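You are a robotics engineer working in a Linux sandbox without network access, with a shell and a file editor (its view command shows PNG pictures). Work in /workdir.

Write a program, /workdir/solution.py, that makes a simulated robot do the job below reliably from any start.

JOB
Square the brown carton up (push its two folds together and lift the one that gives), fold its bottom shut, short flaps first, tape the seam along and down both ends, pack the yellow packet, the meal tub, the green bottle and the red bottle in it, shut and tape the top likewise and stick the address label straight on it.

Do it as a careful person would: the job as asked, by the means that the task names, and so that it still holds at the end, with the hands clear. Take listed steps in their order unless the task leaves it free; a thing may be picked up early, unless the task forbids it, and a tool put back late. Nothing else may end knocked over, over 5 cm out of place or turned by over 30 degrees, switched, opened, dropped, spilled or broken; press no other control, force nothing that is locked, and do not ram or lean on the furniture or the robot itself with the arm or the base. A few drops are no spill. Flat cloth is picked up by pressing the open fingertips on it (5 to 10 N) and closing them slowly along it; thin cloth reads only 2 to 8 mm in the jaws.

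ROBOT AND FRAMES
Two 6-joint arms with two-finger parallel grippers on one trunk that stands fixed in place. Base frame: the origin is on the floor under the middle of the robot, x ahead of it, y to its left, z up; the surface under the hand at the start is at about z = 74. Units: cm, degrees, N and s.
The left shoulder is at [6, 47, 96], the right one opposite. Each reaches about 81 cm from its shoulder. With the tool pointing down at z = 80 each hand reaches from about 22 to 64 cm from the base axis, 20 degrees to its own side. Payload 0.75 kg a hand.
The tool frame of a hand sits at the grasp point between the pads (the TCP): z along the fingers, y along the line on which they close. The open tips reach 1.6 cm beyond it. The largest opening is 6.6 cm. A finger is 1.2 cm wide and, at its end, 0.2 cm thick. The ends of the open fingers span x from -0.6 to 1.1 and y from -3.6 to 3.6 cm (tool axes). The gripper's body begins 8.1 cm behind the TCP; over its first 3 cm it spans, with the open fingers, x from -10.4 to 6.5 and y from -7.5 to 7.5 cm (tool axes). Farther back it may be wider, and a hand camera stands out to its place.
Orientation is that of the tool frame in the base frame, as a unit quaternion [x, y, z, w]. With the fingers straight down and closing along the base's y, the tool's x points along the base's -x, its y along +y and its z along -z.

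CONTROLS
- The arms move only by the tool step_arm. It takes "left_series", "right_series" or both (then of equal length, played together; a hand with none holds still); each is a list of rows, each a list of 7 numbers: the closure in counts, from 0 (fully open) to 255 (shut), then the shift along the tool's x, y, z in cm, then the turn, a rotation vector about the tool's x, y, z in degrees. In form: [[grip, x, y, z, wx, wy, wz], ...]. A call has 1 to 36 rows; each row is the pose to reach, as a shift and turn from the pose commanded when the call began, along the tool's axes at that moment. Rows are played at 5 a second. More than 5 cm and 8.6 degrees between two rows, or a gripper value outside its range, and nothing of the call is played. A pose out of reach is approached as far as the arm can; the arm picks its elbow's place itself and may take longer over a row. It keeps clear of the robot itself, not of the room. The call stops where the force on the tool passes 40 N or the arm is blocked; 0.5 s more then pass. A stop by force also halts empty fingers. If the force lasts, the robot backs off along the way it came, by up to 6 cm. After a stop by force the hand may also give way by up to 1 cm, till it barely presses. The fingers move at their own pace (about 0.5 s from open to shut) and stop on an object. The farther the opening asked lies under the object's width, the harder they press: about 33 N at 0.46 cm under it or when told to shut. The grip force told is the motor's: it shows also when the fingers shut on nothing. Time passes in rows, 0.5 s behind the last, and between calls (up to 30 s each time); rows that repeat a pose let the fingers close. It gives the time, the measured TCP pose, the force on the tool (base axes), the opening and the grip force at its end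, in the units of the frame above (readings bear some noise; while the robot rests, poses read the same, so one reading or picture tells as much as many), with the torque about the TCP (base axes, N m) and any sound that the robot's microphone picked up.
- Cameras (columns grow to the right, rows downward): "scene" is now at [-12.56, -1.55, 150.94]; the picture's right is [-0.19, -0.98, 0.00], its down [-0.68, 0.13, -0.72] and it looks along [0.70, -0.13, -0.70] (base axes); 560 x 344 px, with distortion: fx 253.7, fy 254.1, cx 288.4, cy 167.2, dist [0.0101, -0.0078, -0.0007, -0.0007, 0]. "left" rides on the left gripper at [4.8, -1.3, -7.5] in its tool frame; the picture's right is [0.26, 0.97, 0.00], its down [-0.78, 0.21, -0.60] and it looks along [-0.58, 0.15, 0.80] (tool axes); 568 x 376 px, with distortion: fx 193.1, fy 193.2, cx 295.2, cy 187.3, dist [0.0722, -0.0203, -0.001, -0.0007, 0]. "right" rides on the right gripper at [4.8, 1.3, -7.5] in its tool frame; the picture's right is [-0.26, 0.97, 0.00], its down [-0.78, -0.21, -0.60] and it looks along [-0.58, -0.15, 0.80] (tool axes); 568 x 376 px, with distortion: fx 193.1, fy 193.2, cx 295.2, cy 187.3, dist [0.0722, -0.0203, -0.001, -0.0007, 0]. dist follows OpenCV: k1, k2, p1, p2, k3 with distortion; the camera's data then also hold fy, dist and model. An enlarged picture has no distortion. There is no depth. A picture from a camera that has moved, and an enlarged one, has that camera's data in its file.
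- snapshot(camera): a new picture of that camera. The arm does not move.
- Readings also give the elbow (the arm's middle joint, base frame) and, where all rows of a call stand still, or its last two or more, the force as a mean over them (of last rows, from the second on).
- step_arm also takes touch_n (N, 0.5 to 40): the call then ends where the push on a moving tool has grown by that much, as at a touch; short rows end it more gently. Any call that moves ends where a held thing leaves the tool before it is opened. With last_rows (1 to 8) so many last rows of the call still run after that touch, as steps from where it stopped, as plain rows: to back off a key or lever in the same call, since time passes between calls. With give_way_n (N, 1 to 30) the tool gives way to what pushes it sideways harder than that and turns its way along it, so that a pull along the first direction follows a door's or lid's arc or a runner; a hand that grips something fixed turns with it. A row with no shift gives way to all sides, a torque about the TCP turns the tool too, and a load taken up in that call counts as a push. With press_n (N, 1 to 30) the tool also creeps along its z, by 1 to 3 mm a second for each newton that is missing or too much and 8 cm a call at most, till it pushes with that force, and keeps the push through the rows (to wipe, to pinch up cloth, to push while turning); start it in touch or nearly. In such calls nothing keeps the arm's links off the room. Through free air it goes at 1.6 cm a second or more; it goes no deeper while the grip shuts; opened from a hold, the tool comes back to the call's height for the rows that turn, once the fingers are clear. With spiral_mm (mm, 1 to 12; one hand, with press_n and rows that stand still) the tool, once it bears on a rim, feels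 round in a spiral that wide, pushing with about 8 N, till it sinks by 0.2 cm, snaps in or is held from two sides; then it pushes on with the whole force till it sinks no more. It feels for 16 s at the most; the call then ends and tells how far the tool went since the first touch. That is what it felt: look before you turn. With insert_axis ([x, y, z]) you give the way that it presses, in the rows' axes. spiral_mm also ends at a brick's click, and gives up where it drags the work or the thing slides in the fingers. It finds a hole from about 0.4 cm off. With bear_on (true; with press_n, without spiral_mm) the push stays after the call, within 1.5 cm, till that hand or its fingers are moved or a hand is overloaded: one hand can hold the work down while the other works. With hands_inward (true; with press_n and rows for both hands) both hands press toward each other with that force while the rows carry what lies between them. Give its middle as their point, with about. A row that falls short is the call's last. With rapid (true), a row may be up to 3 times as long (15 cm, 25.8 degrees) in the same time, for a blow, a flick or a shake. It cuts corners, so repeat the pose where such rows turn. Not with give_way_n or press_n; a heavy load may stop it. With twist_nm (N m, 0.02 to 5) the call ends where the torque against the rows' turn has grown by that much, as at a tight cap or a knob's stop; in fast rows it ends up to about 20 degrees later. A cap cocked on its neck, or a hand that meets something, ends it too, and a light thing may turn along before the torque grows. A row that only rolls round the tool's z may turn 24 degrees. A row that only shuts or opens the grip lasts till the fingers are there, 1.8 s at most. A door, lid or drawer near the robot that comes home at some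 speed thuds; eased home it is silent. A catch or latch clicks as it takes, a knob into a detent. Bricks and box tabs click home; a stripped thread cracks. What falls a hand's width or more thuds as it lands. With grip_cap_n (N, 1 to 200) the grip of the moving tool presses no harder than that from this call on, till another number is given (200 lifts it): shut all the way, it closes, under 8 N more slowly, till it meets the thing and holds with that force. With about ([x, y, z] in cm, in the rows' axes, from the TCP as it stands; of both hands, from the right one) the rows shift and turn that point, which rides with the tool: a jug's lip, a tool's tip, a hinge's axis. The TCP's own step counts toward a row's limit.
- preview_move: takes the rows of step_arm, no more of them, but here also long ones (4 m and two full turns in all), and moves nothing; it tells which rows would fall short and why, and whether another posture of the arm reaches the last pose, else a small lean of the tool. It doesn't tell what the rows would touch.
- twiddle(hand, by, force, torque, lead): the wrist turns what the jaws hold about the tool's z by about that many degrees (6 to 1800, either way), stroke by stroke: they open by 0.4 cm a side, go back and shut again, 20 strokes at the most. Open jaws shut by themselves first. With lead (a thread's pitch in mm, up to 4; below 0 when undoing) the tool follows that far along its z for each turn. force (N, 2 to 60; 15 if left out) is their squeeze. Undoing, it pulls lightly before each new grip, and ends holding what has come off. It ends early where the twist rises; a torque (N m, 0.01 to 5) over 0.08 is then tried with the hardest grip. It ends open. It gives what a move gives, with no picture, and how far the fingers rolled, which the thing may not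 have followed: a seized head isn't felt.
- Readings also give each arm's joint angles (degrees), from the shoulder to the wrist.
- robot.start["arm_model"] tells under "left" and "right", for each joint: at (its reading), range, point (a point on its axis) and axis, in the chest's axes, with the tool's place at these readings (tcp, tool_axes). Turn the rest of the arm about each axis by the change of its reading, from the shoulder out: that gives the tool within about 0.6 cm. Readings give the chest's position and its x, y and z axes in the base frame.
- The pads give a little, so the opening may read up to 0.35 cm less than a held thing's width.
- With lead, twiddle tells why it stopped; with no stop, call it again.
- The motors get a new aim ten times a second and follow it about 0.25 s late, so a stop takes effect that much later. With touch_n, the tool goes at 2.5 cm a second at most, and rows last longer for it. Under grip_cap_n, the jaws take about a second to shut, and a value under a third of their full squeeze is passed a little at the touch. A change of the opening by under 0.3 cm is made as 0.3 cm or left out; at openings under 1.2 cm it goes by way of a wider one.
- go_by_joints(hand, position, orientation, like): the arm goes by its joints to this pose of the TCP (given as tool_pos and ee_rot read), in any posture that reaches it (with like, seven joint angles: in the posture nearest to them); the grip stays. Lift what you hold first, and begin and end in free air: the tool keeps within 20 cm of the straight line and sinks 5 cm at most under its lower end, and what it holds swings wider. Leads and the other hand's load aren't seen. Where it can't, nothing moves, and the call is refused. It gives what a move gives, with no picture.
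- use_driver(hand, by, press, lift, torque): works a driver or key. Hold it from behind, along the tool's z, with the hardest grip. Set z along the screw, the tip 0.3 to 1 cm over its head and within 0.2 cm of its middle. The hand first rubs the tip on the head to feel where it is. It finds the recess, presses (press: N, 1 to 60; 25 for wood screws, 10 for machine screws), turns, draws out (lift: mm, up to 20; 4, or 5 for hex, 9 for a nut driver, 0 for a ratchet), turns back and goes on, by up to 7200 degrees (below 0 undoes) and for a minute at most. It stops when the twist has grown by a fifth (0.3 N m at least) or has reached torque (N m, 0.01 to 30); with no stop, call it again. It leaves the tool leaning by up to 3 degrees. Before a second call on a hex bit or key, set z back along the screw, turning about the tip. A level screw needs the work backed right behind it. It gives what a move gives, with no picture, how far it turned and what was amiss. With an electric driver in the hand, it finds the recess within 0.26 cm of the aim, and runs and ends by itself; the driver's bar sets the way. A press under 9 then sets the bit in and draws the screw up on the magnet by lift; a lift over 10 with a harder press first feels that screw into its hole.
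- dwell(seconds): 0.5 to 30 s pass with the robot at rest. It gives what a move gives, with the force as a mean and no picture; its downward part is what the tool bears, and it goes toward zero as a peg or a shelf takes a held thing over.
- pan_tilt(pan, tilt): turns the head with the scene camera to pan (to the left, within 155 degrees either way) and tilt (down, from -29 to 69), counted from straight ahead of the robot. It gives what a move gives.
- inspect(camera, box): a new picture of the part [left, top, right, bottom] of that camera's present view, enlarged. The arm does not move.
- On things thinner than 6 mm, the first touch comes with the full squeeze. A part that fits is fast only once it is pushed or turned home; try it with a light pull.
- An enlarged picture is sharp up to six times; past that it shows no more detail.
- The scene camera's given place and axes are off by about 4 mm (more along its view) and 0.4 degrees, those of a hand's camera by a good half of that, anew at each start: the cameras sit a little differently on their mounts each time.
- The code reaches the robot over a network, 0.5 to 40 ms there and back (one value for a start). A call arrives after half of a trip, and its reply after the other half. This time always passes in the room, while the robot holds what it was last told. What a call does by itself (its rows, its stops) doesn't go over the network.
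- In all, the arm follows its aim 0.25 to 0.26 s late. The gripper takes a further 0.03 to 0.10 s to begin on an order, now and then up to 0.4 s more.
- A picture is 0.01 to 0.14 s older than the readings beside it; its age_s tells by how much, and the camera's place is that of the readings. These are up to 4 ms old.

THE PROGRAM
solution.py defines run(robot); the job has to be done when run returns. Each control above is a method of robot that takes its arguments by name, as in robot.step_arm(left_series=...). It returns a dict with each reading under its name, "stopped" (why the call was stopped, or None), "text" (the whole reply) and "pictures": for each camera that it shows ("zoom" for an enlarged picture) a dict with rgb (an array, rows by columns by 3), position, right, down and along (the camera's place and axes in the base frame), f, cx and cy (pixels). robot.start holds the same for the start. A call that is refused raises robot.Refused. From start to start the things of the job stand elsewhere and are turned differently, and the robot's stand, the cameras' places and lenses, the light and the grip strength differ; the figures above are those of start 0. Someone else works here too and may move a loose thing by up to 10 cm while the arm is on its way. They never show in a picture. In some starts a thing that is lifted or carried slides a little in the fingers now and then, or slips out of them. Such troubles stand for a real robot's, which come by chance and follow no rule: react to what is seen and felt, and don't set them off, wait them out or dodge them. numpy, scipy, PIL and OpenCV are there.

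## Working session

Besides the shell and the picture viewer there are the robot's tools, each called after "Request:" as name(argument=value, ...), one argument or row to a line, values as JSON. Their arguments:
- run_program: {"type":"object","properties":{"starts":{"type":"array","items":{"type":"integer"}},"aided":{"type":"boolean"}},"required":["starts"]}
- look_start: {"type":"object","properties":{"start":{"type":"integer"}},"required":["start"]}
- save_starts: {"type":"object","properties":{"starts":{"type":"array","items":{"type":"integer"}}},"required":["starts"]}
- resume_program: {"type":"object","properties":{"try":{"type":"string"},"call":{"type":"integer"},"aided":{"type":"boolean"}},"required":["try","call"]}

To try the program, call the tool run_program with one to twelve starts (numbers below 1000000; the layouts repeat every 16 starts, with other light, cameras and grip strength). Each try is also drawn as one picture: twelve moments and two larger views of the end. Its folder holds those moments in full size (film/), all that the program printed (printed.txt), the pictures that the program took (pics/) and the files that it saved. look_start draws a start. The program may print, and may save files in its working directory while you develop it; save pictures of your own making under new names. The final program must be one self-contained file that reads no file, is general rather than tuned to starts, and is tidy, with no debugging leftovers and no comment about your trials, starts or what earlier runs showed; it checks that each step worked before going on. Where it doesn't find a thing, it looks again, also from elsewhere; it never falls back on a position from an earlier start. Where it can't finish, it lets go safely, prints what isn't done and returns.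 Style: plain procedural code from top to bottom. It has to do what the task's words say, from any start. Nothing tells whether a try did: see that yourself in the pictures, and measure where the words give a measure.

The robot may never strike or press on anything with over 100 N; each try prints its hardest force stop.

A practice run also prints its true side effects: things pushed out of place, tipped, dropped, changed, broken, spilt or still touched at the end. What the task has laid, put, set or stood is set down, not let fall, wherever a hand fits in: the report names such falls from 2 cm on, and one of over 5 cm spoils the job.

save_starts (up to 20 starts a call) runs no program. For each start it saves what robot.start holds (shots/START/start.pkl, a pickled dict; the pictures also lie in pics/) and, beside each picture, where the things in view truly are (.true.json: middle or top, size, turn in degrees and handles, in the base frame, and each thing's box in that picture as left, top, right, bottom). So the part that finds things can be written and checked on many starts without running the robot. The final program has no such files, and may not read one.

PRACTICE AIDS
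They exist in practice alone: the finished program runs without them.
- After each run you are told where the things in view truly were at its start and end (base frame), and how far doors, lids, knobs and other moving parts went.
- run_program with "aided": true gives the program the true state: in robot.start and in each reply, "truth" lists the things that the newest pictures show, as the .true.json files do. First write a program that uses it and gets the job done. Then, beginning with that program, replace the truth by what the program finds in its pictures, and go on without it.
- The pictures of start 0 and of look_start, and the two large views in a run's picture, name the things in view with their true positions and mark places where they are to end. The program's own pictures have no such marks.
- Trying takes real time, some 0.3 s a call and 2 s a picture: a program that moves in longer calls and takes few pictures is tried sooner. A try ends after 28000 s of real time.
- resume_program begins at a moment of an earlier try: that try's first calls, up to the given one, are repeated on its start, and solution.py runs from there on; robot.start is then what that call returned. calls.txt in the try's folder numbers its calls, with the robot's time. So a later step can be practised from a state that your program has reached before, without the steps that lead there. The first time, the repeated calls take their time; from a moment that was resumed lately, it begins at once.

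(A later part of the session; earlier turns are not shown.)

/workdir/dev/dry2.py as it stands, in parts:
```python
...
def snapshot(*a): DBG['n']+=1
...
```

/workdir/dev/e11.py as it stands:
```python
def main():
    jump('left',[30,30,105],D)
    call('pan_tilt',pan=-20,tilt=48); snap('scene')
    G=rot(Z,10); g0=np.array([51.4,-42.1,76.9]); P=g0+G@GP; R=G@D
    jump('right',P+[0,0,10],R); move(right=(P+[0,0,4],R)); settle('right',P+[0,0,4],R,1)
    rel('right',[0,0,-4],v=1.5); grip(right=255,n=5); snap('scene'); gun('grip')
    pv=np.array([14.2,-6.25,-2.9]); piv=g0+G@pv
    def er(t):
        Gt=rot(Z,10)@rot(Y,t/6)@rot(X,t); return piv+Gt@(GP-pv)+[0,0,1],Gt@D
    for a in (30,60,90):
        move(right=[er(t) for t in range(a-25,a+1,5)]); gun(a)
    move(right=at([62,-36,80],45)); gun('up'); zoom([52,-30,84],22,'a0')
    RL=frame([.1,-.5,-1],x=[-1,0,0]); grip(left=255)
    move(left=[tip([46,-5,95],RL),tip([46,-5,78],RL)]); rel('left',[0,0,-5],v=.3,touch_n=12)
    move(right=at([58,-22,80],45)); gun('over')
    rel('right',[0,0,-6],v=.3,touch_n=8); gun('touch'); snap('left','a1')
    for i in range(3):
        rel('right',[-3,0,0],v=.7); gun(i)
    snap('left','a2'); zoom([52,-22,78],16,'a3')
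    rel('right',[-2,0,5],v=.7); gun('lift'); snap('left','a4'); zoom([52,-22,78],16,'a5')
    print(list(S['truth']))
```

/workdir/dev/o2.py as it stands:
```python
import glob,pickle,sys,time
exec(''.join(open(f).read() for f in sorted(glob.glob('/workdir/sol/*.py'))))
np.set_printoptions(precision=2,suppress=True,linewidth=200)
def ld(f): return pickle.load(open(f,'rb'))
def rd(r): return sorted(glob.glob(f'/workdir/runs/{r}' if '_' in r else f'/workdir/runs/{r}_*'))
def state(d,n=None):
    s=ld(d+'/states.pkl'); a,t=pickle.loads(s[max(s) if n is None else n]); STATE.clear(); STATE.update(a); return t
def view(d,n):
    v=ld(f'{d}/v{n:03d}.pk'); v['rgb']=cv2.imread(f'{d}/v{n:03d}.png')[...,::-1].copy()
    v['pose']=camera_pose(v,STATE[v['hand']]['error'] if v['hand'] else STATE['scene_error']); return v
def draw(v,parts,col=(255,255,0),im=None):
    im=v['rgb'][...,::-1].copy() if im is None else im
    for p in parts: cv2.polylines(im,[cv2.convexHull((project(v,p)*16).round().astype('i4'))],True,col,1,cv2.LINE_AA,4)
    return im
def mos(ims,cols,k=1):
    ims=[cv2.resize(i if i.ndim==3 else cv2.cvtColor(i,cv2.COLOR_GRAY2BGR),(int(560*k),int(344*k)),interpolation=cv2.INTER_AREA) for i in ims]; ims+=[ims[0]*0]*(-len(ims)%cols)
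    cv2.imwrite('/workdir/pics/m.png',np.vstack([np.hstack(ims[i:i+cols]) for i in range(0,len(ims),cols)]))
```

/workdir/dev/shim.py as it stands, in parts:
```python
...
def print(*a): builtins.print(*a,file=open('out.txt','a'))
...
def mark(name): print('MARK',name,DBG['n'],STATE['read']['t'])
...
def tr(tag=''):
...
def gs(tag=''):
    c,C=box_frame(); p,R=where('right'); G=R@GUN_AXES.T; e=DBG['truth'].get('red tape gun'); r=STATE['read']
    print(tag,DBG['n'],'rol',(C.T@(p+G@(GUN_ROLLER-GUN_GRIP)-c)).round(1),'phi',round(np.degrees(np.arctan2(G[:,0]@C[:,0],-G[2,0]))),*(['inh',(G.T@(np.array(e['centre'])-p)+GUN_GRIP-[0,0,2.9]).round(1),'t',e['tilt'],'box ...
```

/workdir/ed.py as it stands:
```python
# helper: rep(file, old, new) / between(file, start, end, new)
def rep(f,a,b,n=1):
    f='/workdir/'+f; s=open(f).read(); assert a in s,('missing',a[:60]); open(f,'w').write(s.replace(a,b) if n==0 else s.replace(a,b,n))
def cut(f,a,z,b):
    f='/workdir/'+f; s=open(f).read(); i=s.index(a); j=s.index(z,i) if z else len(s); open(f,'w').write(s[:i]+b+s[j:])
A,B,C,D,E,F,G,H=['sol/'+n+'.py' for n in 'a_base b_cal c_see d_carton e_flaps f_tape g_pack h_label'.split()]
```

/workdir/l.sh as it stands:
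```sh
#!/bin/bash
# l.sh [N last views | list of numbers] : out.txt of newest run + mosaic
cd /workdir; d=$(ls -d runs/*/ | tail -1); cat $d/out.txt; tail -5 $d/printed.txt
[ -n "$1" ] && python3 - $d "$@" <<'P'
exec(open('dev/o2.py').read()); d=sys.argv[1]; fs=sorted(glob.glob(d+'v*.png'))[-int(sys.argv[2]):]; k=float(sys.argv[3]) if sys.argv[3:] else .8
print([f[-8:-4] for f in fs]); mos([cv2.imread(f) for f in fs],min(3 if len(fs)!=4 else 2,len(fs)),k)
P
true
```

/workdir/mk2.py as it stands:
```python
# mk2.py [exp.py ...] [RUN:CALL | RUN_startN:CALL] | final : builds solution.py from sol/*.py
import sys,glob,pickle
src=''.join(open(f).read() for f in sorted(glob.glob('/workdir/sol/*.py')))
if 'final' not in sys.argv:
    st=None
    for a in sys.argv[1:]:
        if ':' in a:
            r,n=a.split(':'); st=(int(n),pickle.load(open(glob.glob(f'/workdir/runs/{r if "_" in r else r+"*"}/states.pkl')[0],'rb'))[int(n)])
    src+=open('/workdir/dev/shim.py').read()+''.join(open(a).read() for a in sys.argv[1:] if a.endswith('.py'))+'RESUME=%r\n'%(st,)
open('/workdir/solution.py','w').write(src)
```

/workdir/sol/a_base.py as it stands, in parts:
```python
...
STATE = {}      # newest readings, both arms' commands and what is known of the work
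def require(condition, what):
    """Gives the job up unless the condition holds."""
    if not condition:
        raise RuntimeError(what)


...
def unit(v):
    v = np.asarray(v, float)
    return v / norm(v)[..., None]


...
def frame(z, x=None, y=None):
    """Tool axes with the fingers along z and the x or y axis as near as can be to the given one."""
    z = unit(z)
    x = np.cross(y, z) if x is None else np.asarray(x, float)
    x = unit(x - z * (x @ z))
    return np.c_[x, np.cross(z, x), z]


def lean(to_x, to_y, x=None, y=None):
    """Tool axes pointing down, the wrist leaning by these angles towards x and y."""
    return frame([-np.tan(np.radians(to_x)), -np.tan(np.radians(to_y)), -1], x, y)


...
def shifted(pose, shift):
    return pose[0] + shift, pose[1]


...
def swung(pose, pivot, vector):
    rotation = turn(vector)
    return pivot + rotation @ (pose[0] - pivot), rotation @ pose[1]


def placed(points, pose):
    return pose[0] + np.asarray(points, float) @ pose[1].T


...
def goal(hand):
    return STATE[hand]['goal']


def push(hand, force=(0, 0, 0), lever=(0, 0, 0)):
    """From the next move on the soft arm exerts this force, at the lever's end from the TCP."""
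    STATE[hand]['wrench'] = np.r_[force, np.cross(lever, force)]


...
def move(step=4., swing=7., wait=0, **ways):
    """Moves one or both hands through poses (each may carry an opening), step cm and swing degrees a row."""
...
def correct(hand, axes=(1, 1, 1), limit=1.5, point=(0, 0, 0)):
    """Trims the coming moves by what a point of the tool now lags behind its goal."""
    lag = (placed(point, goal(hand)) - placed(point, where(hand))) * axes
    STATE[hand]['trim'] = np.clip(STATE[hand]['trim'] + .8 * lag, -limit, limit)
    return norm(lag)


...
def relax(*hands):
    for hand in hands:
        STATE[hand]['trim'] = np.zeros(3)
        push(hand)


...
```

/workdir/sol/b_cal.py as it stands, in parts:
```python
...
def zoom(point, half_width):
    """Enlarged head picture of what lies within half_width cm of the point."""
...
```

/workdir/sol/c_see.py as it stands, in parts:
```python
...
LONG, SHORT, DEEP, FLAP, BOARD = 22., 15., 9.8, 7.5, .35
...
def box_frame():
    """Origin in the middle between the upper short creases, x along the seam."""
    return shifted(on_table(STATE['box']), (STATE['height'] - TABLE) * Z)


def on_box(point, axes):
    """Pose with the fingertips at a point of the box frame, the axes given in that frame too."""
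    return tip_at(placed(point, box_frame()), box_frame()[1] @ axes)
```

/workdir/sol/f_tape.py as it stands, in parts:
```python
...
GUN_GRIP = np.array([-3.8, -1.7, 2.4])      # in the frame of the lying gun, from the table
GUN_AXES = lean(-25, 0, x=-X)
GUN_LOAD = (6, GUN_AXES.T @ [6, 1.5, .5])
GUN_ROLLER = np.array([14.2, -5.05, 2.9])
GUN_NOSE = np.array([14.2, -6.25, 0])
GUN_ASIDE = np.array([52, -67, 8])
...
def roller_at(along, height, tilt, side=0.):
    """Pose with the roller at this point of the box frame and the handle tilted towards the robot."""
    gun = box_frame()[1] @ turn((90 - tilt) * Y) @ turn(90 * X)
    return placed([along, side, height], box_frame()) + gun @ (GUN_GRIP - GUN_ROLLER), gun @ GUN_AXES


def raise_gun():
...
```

View /workdir/pics/m.png

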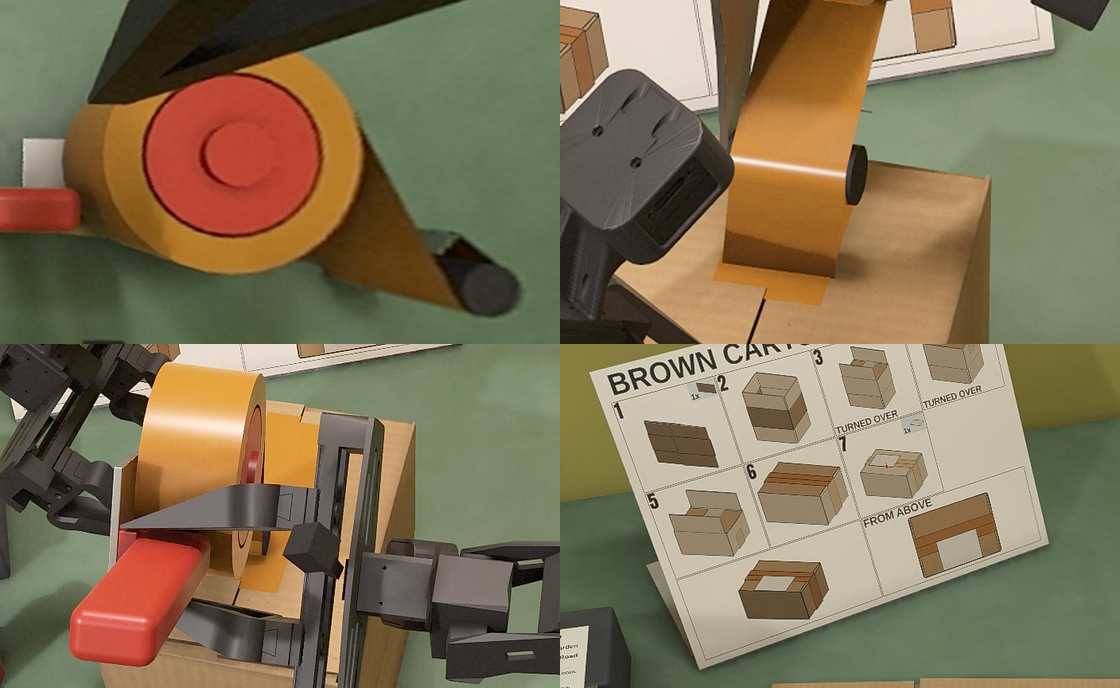

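```bash
cd /workdir && tail -12 dev/e11.py | cut -c1-200; cat dev/e12.py | cut -c1-200; for r in 024 025 026; do echo "## $r"; tail -9 runs/${r}_*/out.txt | cut -c1-175; done
```

```text
    for a in (30,60,90):
        move(right=[er(t) for t in range(a-25,a+1,5)]); gun(a)
    move(right=at([62,-36,80],45)); gun('up'); zoom([52,-30,84],22,'a0')
    RL=frame([.1,-.5,-1],x=[-1,0,0]); grip(left=255)
    move(left=[tip([46,-5,95],RL),tip([46,-5,78],RL)]); rel('left',[0,0,-5],v=.3,touch_n=12)
    move(right=at([58,-22,80],45)); gun('over')
    rel('right',[0,0,-6],v=.3,touch_n=8); gun('touch'); snap('left','a1')
    for i in range(3):
        rel('right',[-3,0,0],v=.7); gun(i)
    snap('left','a2'); zoom([52,-22,78],16,'a3')
    rel('right',[-2,0,5],v=.7); gun('lift'); snap('left','a4'); zoom([52,-22,78],16,'a5')
    print(list(S['truth']))
def main():
    RL=frame([.1,-.5,-1],x=[0,1,0]); grip(left=0)
    move(right=at([60,-36,86],45))
    move(left=[tip([50,-3,95],RL),tip([50,-3,78],RL)]); rel('left',[0,0,-5],v=.3,touch_n=18); st('left')
    move(right=at([59,-18,86],45)); gun('over'); move(right=at([59,-18,80],45)); gun('over')
    rel('right',[0,0,-6],v=.3,touch_n=8); gun('touch'); hzoom('left',[53,-18,78],12,'a0')
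    for i in range(3):
        rel('right',[-3,0,0],v=.7); gun(i)
    hzoom('left',[53,-18,78],12,'a1'); zoom([52,-18,78],16,'a3')
    rel('right',[-2,0,5],v=.7); gun('lift'); hzoom('left',[53,-18,78],12,'a2'); zoom([52,-18,78],16,'a5')
    print(list(S['truth'])[-4:])
## 024
over 18 in hand [ 0.5 -0.5  0.7] y -26.0 t 74 lo 73.7 roller [ 58.1 -25.   76.4] e [ 0.9 -2.2 -3.1] er [ 0.  3. -3.] F [10. -5. -7.] T [-0.7, -0.34, -0.13] gap 2.24 
STOP 19 row 6 (right hand): touch
touch 19 in hand [ 0.5 -0.5  0.8] y -25.0 t 74 lo 73.5 roller [ 58.1 -24.5  76.2] e [ 0.7 -1.7  0. ] er [ 0.  2. -2.] F [-0. -1. -2.] T [0.06, -0.08, -0.03] gap 2.22 
0 21 in hand [ 0.5 -0.4  0.7] y -25.0 t 75 lo 73.4 roller [ 55.7 -25.4  75.9] e [ 1.4 -2.4 -0.2] er [ 1.  3. -2.] F [ 8. -2. -6.] T [-0.3, -0.24, -0.05] gap 2.21 
1 22 in hand [ 0.6 -0.4  0.7] y -26.0 t 75 lo 73.4 roller [ 52.8 -25.7  75.9] e [ 1.6 -2.6 -0.2] er [ 1.  4. -3.] F [ 7. -4. -8.] T [-0.36, -0.08, -0.13] gap 2.21 
2 23 in hand [ 0.6 -0.5  0.7] y -26.0 t 74 lo 73.5 roller [ 49.6 -25.4  76. ] e [ 1.4 -2.3 -0. ] er [ 1.  4. -3.] F [ 6. -2. -8.] T [-0.42, 0.09, -0.18] gap 2.21 
lift 26 in hand [ 0.5 -0.6  0.9] y -26.0 t 75 lo 78.2 roller [ 47.1 -24.2  80.9] e [ 1.  -1.3 -0.1] er [ 0.  3. -3.] F [ 6.  0. -9.] T [0.25, 0.19, 0.01] gap 2.19 
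['brown carton', 'yellow packet', 'brown carton inside', 'meal tub', 'green bottle', 'red bottle', 'address label', 'brown carton left bottom flap', 'brown carton front bottom
real 62
## 025
over 19 in hand [ 0.1 -0.5  0. ] y -2.0 t 88 lo 74.6 roller [ 57.6 -18.2  76.9] e [-0.6  0.1 -2.6] er [-2.  1. -3.] F [-1. -1.  2.] T [-0.2, 0.08, -0.07] gap 2.19 
STOP 20 row 7 (right hand): touch
touch 20 in hand [ 0.  -0.4  0.1] y -2.0 t 88 lo 74.6 roller [ 58.1 -17.8  76.6] e [-0.6  0.1  0. ] er [-1. -0. -1.] F [ 0.  0. -0.] T [0.03, -0.51, -0.07] gap 2.19 
0 23 in hand [ 0.1 -0.4  0. ] y -3.0 t 88 lo 74.6 roller [ 55.4 -18.5  76.6] e [-0.1 -0.3  0.2] er [-1.  1. -2.] F [ 7.  1. -2.] T [0.04, -0.38, 0.07] gap 2.19 
1 24 in hand [ 0.1 -0.5  0.1] y -3.0 t 87 lo 74.6 roller [ 52.3 -18.4  76.7] e [-0.2 -0.1  0.2] er [-1.  1. -2.] F [ 6.  0. -3.] T [-0.02, -0.27, 0.04] gap 2.19 
2 25 in hand [ 0.  -0.4  0.1] y -3.0 t 87 lo 74.6 roller [ 49.2 -18.5  76.7] e [-0.2 -0.2  0.2] er [-1.  1. -2.] F [ 6.  1. -4.] T [-0.09, -0.22, -0.03] gap 2.19 
lift 29 in hand [ 0.1 -0.5  0.1] y -3.0 t 87 lo 78.5 roller [ 46.7 -18.4  80.9] e [-0.3  0.  -0.4] er [-2.  1. -4.] F [ 6.  1. -9.] T [0.13, 0.16, 0.09] gap 2.19 
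['brown carton left top flap', 'red tape gun', 'brown carton back top flap', 'brown carton front top flap']
real 39
## 026
 16 in hand [ 0.2 -0.2  0. ] y -3.0 t 88 lo 95.4 roller [51.3 -0.4 97.5] e [-0.3  0.1 -2.2] er [-2.  1. -2.] F [-7. -7. -6.] T [0.11, 0.21, 0.06] gap 2.19 
(np.float64(-17.27376317550572), None)
it found no way there; nothing moved
(np.float64(13.544638964725117), array([ 30.4 ,  56.46,   0.  ,  76.8 , -44.68, -90.94,   8.06]))
it found no way there; nothing moved
(np.float64(36.50272068797881), array([ 28.5 ,  33.5 ,   0.  ,  83.71, -82.82, -56.68,  24.06]))
real 21
```

```bash
cd /workdir
cat > dev/x4.py <<'E'
RO=GUN_AXES.T@(GUN_ROLLER-GUN_GRIP)
def pr(f,p): push('right',box_frame()[1]@f,p[1]@RO)
def main():
    gs(); tr(); U=box_frame()[1][:,0]
    p=roller_at(12.55,-4.5,5); move(.5,right=p); pr([-5,0,0],p); push('left',5*U-11*Z); move(right=p,wait=10); gs()
    c=placed(RO,p); move(.4,1,right=[swung(p,c,5*Z),swung(p,c,-7*Z),swung(roller_at(12.55,-1.5,5),c,-3*Z)]); gs('rolled')
    push('right'); push('left',-9*Z); move(.5,right=roller_at(17,-1,8)); gs('off')
    if 'rip' in STATE['heard']: return
    move(1,right=[roller_at(16,5,10),roller_at(9.5,5,10)]); gs()
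    for f in (1,2.5,4,5.5,7,9,11):
        p=roller_at(9.5,2,10); move(.4,right=p); pr([0,0,-f],p); move(.3,wait=2,right=[p,roller_at(8,2,10)]); gs(f)
        push('right'); move(.6,right=roller_at(8,6,10))
        if 'rip' in STATE['heard']: break
    gs(); zoom([50,-8,93],12); snapshot('left')
E
python3 mk2.py dev/x4.py 057:171
```

```text
(no output)
```

Request:
resume_program(
  try="057_start0",
  call=171,
  aided=true,
)

```text
start 0: the program ran to its end; ended at 324 s after 4 calls; force stops 0; side effects: order back bottom is still touched; order front bottom is still touched; order gun is still touched; picture: runs/058_start0/film.png
truly, at the start (base frame, cm): yellow packet middle [48.5, 30.7, 75.7], turned -106.0 degrees; brown carton inside top [42.3, -5.0, 81.8], turned -105.0 degrees; meal tub middle [40.2, 18.0, 76.2], turned 96.0 degrees; green bottle middle [47.9, 21.9, 78.2], turned -126.0 degrees; red bottle middle [52.5, 12.1, 78.2], turned -118.0 degrees; address label middle [62.0, 21.0, 81.5], turned -93.0 degrees; brown carton back bottom flap middle [34.1, -18.2, 75.1], turned to 0.0 degrees (shut 90.0, open 0.0); brown carton front bottom flap middle [38.1, -3.8, 74.2], turned to 0.0 degrees (shut 90.0, open 0.0); brown carton back wall middle [42.9, -20.7, 75.1], turned to 178.0 degrees (shut 90.0, open 0.0); brown carton left bottom flap middle [39.4, -0.5, 74.8], turned to 0.0 degrees (shut 90.0, open 0.0); brown carton left wall middle [47.8, -2.8, 74.8], turned to 2.0 degrees (shut 90.0, open 0.0); brown carton back top flap middle [51.7, -23.1, 75.1], turned to 0.0 degrees (shut 90.0, open 0.0); brown carton front top flap middle [55.7, -8.6, 74.2], turned to 0.0 degrees (shut 90.0, open 0.0); brown carton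 left top flap middle [56.2, -5.1, 74.8], turned to 0.0 degrees (shut 90.0, open 0.0); label feeder middle [64.5, 20.8, 77.7], turned -93.0 degrees
truly, at the end (base frame, cm): brown carton middle [43.4, -0.1, 86.9], turned 177.0 degrees; yellow packet middle [48.5, 30.7, 75.7], turned -106.0 degrees; brown carton inside top [43.0, -7.8, 91.6], turned 177.0 degrees; meal tub middle [40.2, 18.0, 76.2], turned 96.0 degrees; green bottle middle [47.9, 21.9, 78.2], turned -126.0 degrees; red bottle middle [52.5, 12.1, 78.2], turned -118.0 degrees; address label middle [62.0, 21.0, 81.5], turned -93.0 degrees; brown carton right bottom flap middle [35.3, -7.5, 91.8], turned to 90.0 degrees (shut 90.0, open 0.0); red tape gun middle [63.0, -9.2, 105.4], turned 16.0 degrees; brown carton front bottom flap middle [43.2, -3.9, 92.2], turned to 90.3 degrees (shut 90.0, open 0.0); brown carton back bottom flap middle [42.1, -11.6, 92.2], turned to 90.3 degrees (shut 90.0, open 0.0); brown carton right wall middle [31.5, -7.1, 86.9], turned to 87.4 degrees (shut 90.0, open 0.0); brown carton back wall middle [41.9, -15.4, 86.9], turned to 92.6 degrees (shut 90.0, open 0.0); brown carton right top flap middle [31.5, -7.1, 78.1], turned to 0.0 degrees (shut 90.0, open 0.0); brown carton left wall middle [53.8, -8.4, 86.9], turned to 87.4 degrees (shut 90.0, open 0.0); brown carton left top flap middle [53.8, -8.4, 78.2], turned to -0.0 degrees (shut 90.0, open 0.0)
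truly, parts that move: brown carton back bottom flap turns from 90 (shut) to 0 (open) degrees: 0 at the start, 0 to 90.3 on the way, 90.3 at the end; brown carton front bottom flap turns from 90 (shut) to 0 (open) degrees: 0 at the start, -0.1 to 90.3 on the way, 90.3 at the end; brown carton back wall turns from 90 (shut) to 0 (open) degrees: 178 at the start, 45 to 178 on the way, 92.6 at the end; brown carton left bottom flap turns from 90 (shut) to 0 (open) degrees: 0 at the start, -0.1 to 90 on the way, 90 at the end; brown carton left wall turns from 90 (shut) to 0 (open) degrees: 2 at the start, 2 to 135 on the way, 87.4 at the end; brown carton back top flap turns from 90 (shut) to 0 (open) degrees: 0 at the start, -0.6 to 2.6 on the way, 2 at the end; brown carton front top flap turns from 90 (shut) to 0 (open) degrees: 0 at the start, 0 to 0 on the way, 0 at the end; brown carton left top flap turns from 90 (shut) to 0 (open) degrees: 0 at the start, 0 to 0 on the way, -0 at the end
```

```bash
cd /workdir && ./l.sh 2
```

```text
 171 rol [14.9 -0.3 -4.2] phi 8 inh [ 0.5  0.4 -0. ] t 93 box [ 0.1 -0.1 -0.1] F [ 1  0 -1] T 0.22 g 2.19 
 171 bb=90 fb=90 rb=90 ton [43.4, -0.1, 86.9] y177 t90
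 173 rol [11.3 -0.6 -5.3] phi 1 inh [-0.   0.6 -0. ] t 91 box [ 0.1 -0.1 -0.1] F [ 8  1 -8] T -1.0 g 2.24 
HEARD 174 rip, rip
rolled 174 rol [11.1 -0.3 -1.5] phi 2 inh [-0.   0.6 -0. ] t 92 box [ 0.1 -0.1 -0.1] F [-10  -6  -8] T -0.77 g 2.24 rip, rip
REACH right 175 main:1044 [ 22.  52.  23.  57.  72. 108.] 60.3
off 175 rol [17.1 -0.4 -1. ] phi 9 inh [ 0.3  0.5 -0. ] t 93 box [ 0.1 -0.1 -0.1] F [ 3  1 -2] T 0.22 g 2.19 
END 175 real 34
[]
Traceback (most recent call last):
  File "<stdin>", line 2, in <module>
  File "<string>", line 16, in mos
IndexError: list index out of range
```

```bash
cd /workdir && tail -c +2980 runs/049_*/out.txt | grep -v SHORT | cut -c1-105; cat runs/009*/out.txt | head -0; python3 - <<'E'
exec(open('dev/o2.py').read())
print(sorted(glob.glob('runs/00[1-4]*/*.png'))[:40])
E
```

```text
(-11.8, -5, 50) 150 rol [-6.8  1.3 -0.7] phi 33 inh [-0.1  0.7 -0.2] e [14.3 -1.2 10.6] F [-3. -3. 10.] g
None
(-11.8, -5, 42) 151 rol [-6.7  1.7 -0. ] phi 26 inh [-0.   0.7 -0.2] e [14.5 -1.  10.5] F [-4. -3. 15.] g
None
(-11.8, -5, 36) 152 rol [-6.9  1.9  0.5] phi 20 inh [ 0.1  0.9 -0.2] e [14.6 -0.9 10.6] F [-4. -3. 16.] g
None
(-11.8, -5, 30) 153 rol [-7.2  1.8  0.8] phi 13 inh [-0.1  1.1 -0.3] e [14.7 -0.9 10.3] F [-6. -6. 18.] g
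None
(-11.8, -5, 24) 154 rol [-7.2  2.   1.5] phi 6 inh [-0.1  1.2 -0.3] e [14.8 -0.8 10.4] F [-6. -7. 22.] ga
None
(-11.8, -5, 18) 155 rol [-6.1  1.9  1.8] phi 0 inh [ 0.   1.  -0.7] e [16.1 -0.9 10.1] F [ -3. -10.  22.]
None
(-14, -5, 25) 157 rol [-5.1 -0.3 -2.4] phi 4 inh [-0.2 -0.1 -2.8] e [20.3 -1.2  6.6] F [10.  2.  0.] gap 
(-16, -4, 25) 158 rol [-5.7 -0.9 -2. ] phi 4 inh [-0.2 -0.  -2.8] e [21.8 -1.4  5.9] F [13.  1. -4.] gap 
None
real 76
['runs/003_start6/a.png', 'runs/003_start6/box.png', 'runs/003_start6/film.png', 'runs/003_start6/gun.png', 'runs/003_start6/lab.png', 'runs/003_start6/sheet.png', 'runs/004_start6/film.png', 'runs/004_start6/g0.png']
```

```bash
cd /workdir && python3 - <<'E'
from ed import *
rep(F,"GUN_NOSE =","ROLLER_IN_HAND = GUN_AXES.T @ (GUN_ROLLER - GUN_GRIP)\nGUN_NOSE =")
open(F,'a').write('''def roll_tape(way, press, step=1.):
    """Runs the roller through (along, height, tilt) points, pressing with a force given in the box frame."""
    poses = [roller_at(*point) for point in way]
    axes = box_frame()[1]
    push('right', axes @ press, poses[-1][1] @ ROLLER_IN_HAND)
    push('left', axes @ [2 - press[0], 0, -11])
    require(move(step, 4, right=poses), 'the tape gun got stuck')
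    correct('right', 1 - abs(unit(press)), point=ROLLER_IN_HAND)
    gs(way[-1])


def tape_seam():
    """Tapes up the far end, along the seam and down the near end, and cuts the tape there."""
    end, top = LONG / 2 + BOARD + 1.2, 2.
    move(.5, right=roller_at(end, -5, 7))
    STATE['heard'] = ''
    roll_tape([(end, -5, 7)] * 5, [-5, 0, 0])
    roll_tape([(end, -2.5, 7)], [-5, 0, 0], .4)
    roll_tape([(end, .4, 7)], [-5, 0, 0], .4)
    roll_tape([(end - .4, 1.5, 8)], [-3.5, 0, -3.5], .4)
    roll_tape([(end - 1.4, top, 9), (9, top, 10)], [-1, 0, -6], .4)
    roll_tape([(6, top, 12)], [-1, 0, -7])
    roll_tape([(3, top, 14)], [-1, 0, -7])
    relax('left')
    beside = on_box([-1.5, 5.5, .6], lean(-10, 45, y=X))
    move(2, left=[shifted(goal('left'), 3 * Z), shifted(beside, 3 * Z)])
    move(1, left=beside)
    tr(); snapshot('left')
    for along, tilt in (-1, 18), (-5, 24), (-8.5, 32), (1.4 - end, 44):
        roll_tape([(along, top, tilt)], [-1, 0, -7])
    roll_tape([(.4 - end, 1.4, 54)], [3.5, 0, -4.5], .4)
    roll_tape([(-end, .4, 62), (-end, -1, 65)], [6, 0, -1], .4)
    mark('B')
    roll_tape([(-end, -4.5, 65)], [6, 0, -1], .6)
    zoom([33,-8,90],14)
    for tilt in (50,42,36,30,24,18):
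        roll_tape([(-end, -4.5, tilt)], [5, 0, -1], .6)
        if 'snap' in STATE['heard']: break
    zoom([33,-8,90],14)
    relax('right'); move(1,right=[roller_at(-17,-4,30),roller_at(-18,-2,30,-8)]); gs(); zoom([38,-8,90],18)


''')
E
cat > dev/x4.py <<'E'
def main():
    tape_seam()
E
python3 mk2.py dev/x4.py 057:171; python3 dev/dry2.py
```

```text
CLEAR 180 ['tape_seam:992'] hands 2.0 table 20.8
REACH right 186 roll_tape:973 [ 67. -17. 128. 143.   4.  -9.] 31.7
REACH right 187 roll_tape:973 [  70.  -17.  130. -164.    6.  -63.] 30.9
MARK B 190 312.2
REACH right 194 roll_tape:973 [  71.  -11.  137. -176.   17.  -48.] 27.8
REACH right 196 roll_tape:973 [ 70. -11. 136. 178.  16. -42.] 28.1
REACH right 197 roll_tape:973 [ 65. -12. 133. 146.  13.  -6.] 29.5
REACH right 201 tape_seam:1006 [ 68. -25. 139. 114.   6.  32.] 26.7
```

```bash
cd /workdir && cat > dev/x4.py <<'E'
def main():
    end=12.55; move(.5,right=roller_at(end,-6,7))
    for k,f in enumerate((1.5,2.5,3.5,4.5,5.5)):
        roll_tape([(end,-6+k,7),(end,-5+k,7)],[-f,0,0],.3)
        if 'rip' in STATE['heard']: break
    push('right'); move(1,right=[roller_at(15,0,10),roller_at(14,7,10)]); gs(); zoom([54,-8,95],9)
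    move(1,right=roller_at(7,5,15)); gs(); zoom([52,-8,95],9)
    for t in (0,-15,-30,-45):
        move(1,right=roller_at(7+t/15,3,t)); gs(t)
        if 'snap' in STATE['heard']: break
    snapshot('left'); move(1,right=roller_at(9,9,10,-8)); gs(); zoom([52,-8,95],9)
E
python3 mk2.py dev/x4.py 057:171; python3 dev/dry2.py
```

```text
REACH right 178 main:1086 [ 24.  46.  20.  54.  76. 116.] 60.4
REACH right 183 main:1089 [ 22.  52.  19.  61.  82. 131.] 60.5
REACH right 184 main:1089 [ 21.  53.  19.  63.  83. 133.] 61.3
REACH right 185 main:1089 [ 20.  57.  19.  68.  87. 141.] 64.1
REACH right 187 main:1091 [ 19.  61.  19.  72.  89. 146.] 65.1
```

Request:
resume_program(
  try="057_start0",
  call=171,
  aided=true,
)

```text
start 0: the program ran to its end; ended at 328 s after 12 calls; force stops 0; side effects: order back bottom is still touched; order front bottom is still touched; order gun is still touched; picture: runs/059_start0/film.png
truly, at the start (base frame, cm): yellow packet middle [48.5, 30.7, 75.7], turned -106.0 degrees; brown carton inside top [42.3, -5.0, 81.8], turned -105.0 degrees; meal tub middle [40.2, 18.0, 76.2], turned 96.0 degrees; green bottle middle [47.9, 21.9, 78.2], turned -126.0 degrees; red bottle middle [52.5, 12.1, 78.2], turned -118.0 degrees; address label middle [62.0, 21.0, 81.5], turned -93.0 degrees; brown carton back bottom flap middle [34.1, -18.2, 75.1], turned to 0.0 degrees (shut 90.0, open 0.0); brown carton front bottom flap middle [38.1, -3.8, 74.2], turned to 0.0 degrees (shut 90.0, open 0.0); brown carton back wall middle [42.9, -20.7, 75.1], turned to 178.0 degrees (shut 90.0, open 0.0); brown carton left bottom flap middle [39.4, -0.5, 74.8], turned to 0.0 degrees (shut 90.0, open 0.0); brown carton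 left wall middle [47.8, -2.8, 74.8], turned to 2.0 degrees (shut 90.0, open 0.0); brown carton back top flap middle [51.7, -23.1, 75.1], turned to 0.0 degrees (shut 90.0, open 0.0); brown carton front top flap middle [55.7, -8.6, 74.2], turned to 0.0 degrees (shut 90.0, open 0.0); brown carton left top flap middle [56.2, -5.1, 74.8], turned to 0.0 degrees (shut 90.0, open 0.0); label feeder middle [64.5, 20.8, 77.7], turned -93.0 degrees
truly, at the end (base frame, cm): brown carton middle [43.4, -0.1, 86.9], turned 177.0 degrees; yellow packet middle [48.5, 30.7, 75.7], turned -106.0 degrees; brown carton inside top [43.0, -7.8, 91.6], turned 177.0 degrees; meal tub middle [40.2, 18.0, 76.2], turned 96.0 degrees; green bottle middle [47.9, 21.9, 78.2], turned -126.0 degrees; red bottle middle [52.5, 12.1, 78.2], turned -118.0 degrees; address label middle [62.0, 21.0, 81.5], turned -93.0 degrees; brown carton right bottom flap middle [35.3, -7.5, 91.8], turned to 90.0 degrees (shut 90.0, open 0.0); brown carton front bottom flap middle [43.2, -3.9, 92.2], turned to 89.9 degrees (shut 90.0, open 0.0); red tape gun middle [54.7, -16.2, 116.1], turned 7.0 degrees; brown carton back bottom flap middle [42.1, -11.6, 92.2], turned to 90.3 degrees (shut 90.0, open 0.0); brown carton right wall middle [31.5, -7.1, 86.9], turned to 87.4 degrees (shut 90.0, open 0.0); brown carton back wall middle [41.9, -15.4, 86.9], turned to 92.6 degrees (shut 90.0, open 0.0); brown carton left bottom flap middle [50.0, -8.0, 91.8], turned to 90.0 degrees (shut 90.0, open 0.0); brown carton right top flap middle [31.5, -7.1, 78.1], turned to 0.0 degrees (shut 90.0, open 0.0); brown carton left wall middle [53.8, -8.4, 86.9], turned to 87.4 degrees (shut 90.0, open 0.0)
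truly, parts that move: brown carton back bottom flap turns from 90 (shut) to 0 (open) degrees: 0 at the start, 0 to 90.3 on the way, 90.3 at the end; brown carton front bottom flap turns from 90 (shut) to 0 (open) degrees: 0 at the start, 0 to 90.3 on the way, 89.9 at the end; brown carton back wall turns from 90 (shut) to 0 (open) degrees: 178 at the start, 92.6 to 178 on the way, 92.6 at the end; brown carton left bottom flap turns from 90 (shut) to 0 (open) degrees: 0 at the start, 0 to 90 on the way, 90 at the end; brown carton left wall turns from 90 (shut) to 0 (open) degrees: 2 at the start, 2 to 87.4 on the way, 87.4 at the end; brown carton back top flap turns from 90 (shut) to 0 (open) degrees: 0 at the start, 0 to 0 on the way, 0 at the end; brown carton front top flap turns from 90 (shut) to 0 (open) degrees: 0 at the start, 0 to 0 on the way, 0 at the end; brown carton left top flap turns from 90 (shut) to 0 (open) degrees: 0 at the start, 0 to 0 on the way, -0 at the end
```

```bash
cd /workdir && ./l.sh 4 .7
```

```text
(12.55, -5, 7) 173 rol [12.3 -0.3 -5.9] phi 6 inh [-0.   0.4  0.1] t 92 box [ 0.1 -0.1 -0.1] F [ 2  0 -9] T -0.29 g 2.19 
(12.55, -4, 7) 174 rol [12.2 -0.3 -4.2] phi 5 inh [-0.   0.4  0.1] t 91 box [ 0.1 -0.1 -0.1] F [ 4  2 -9] T -0.6 g 2.19 
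(12.55, -3, 7) 175 rol [12.1 -0.3 -3.2] phi 4 inh [0.  0.5 0. ] t 91 box [ 0.1 -0.1 -0.1] F [ 3 -1 -9] T -0.75 g 2.19 rip
REACH right 176 main:1086 [ 24.  46.  20.  54.  76. 116.] 60.4
HEARD 176 snap
 176 rol [13.6 -0.   6.8] phi 10 inh [-0.1  0.7 -0.1] t 92 box [ 0.1 -0.1 -0.1] F [ 4  1 -6] T 0.05 g 2.19 snap
 178 rol [7.4 0.3 5.4] phi 15 inh [ 0.   0.5 -0. ] t 91 box [ 0.1 -0.1 -0.1] F [12  7  0] T 0.24 g 2.19 
0 180 rol [7.3 0.3 4.1] phi 0 inh [-0.   0.4  0. ] t 92 box [ 0.1 -0.1 -0.1] F [-13  -7  -8] T -0.06 g 2.19 
 182 rol [ 9.4 -7.8  9.4] phi 10 inh [0.1 0.5 0. ] t 92 box [ 0.1 -0.1 -0.1] F [13  5  1] T 0.19 g 2.19 
END 183 real 52
['v177', 'v179', 'v181', 'v183']
```

View /workdir/pics/m.png

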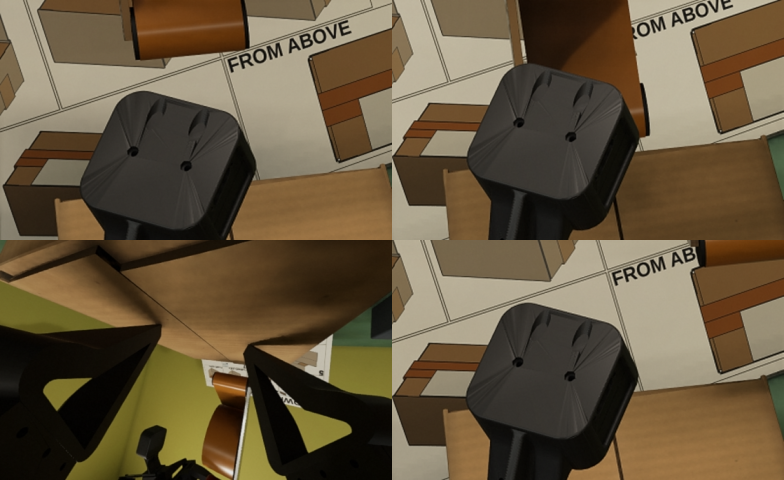

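```bash
cd /workdir
python3 - <<'E'
from ed import *
rep(F,"lean(-25, 0","lean(-10, 0"); rep(F,"[-5, 0, 0]","[-3.5, 0, 0]",0); rep(F,"[-3.5, 0, -3.5]","[-2.5, 0, -3]"); rep(F,"[6, 0, -1]","[5, 0, -1]",0)
rep(F,"    move(.5, right=roller_at(end, -5, 7))\n","""    move(2, wait=1, right=roller_at(end + 2, -5, 7))
    correct('right', point=ROLLER_IN_HAND)
    move(.5, right=roller_at(end, -5, 7))
""")
E
cat > dev/x4.py <<'E'
def main():
    raise_gun(); gs('up'); tape_seam()
E
python3 mk2.py dev/x4.py 057:159; python3 dev/dry2.py
```

```text
REACH right 166 raise_gun:962 [-37.  73.  41.  70. 121.  -9.] 58.6
CLEAR 177 ['tape_seam:994'] hands 2.0 table 20.8
REACH right 185 roll_tape:973 [ 77.  -4. 146. 178.  47. -64.] 23.3
MARK B 185 287.9
REACH right 186 roll_tape:973 [ 77.   3. 148. 179.  57. -65.] 22.6
REACH right 188 roll_tape:973 [ 76.   2. 147. 177.  55. -62.] 22.7
```

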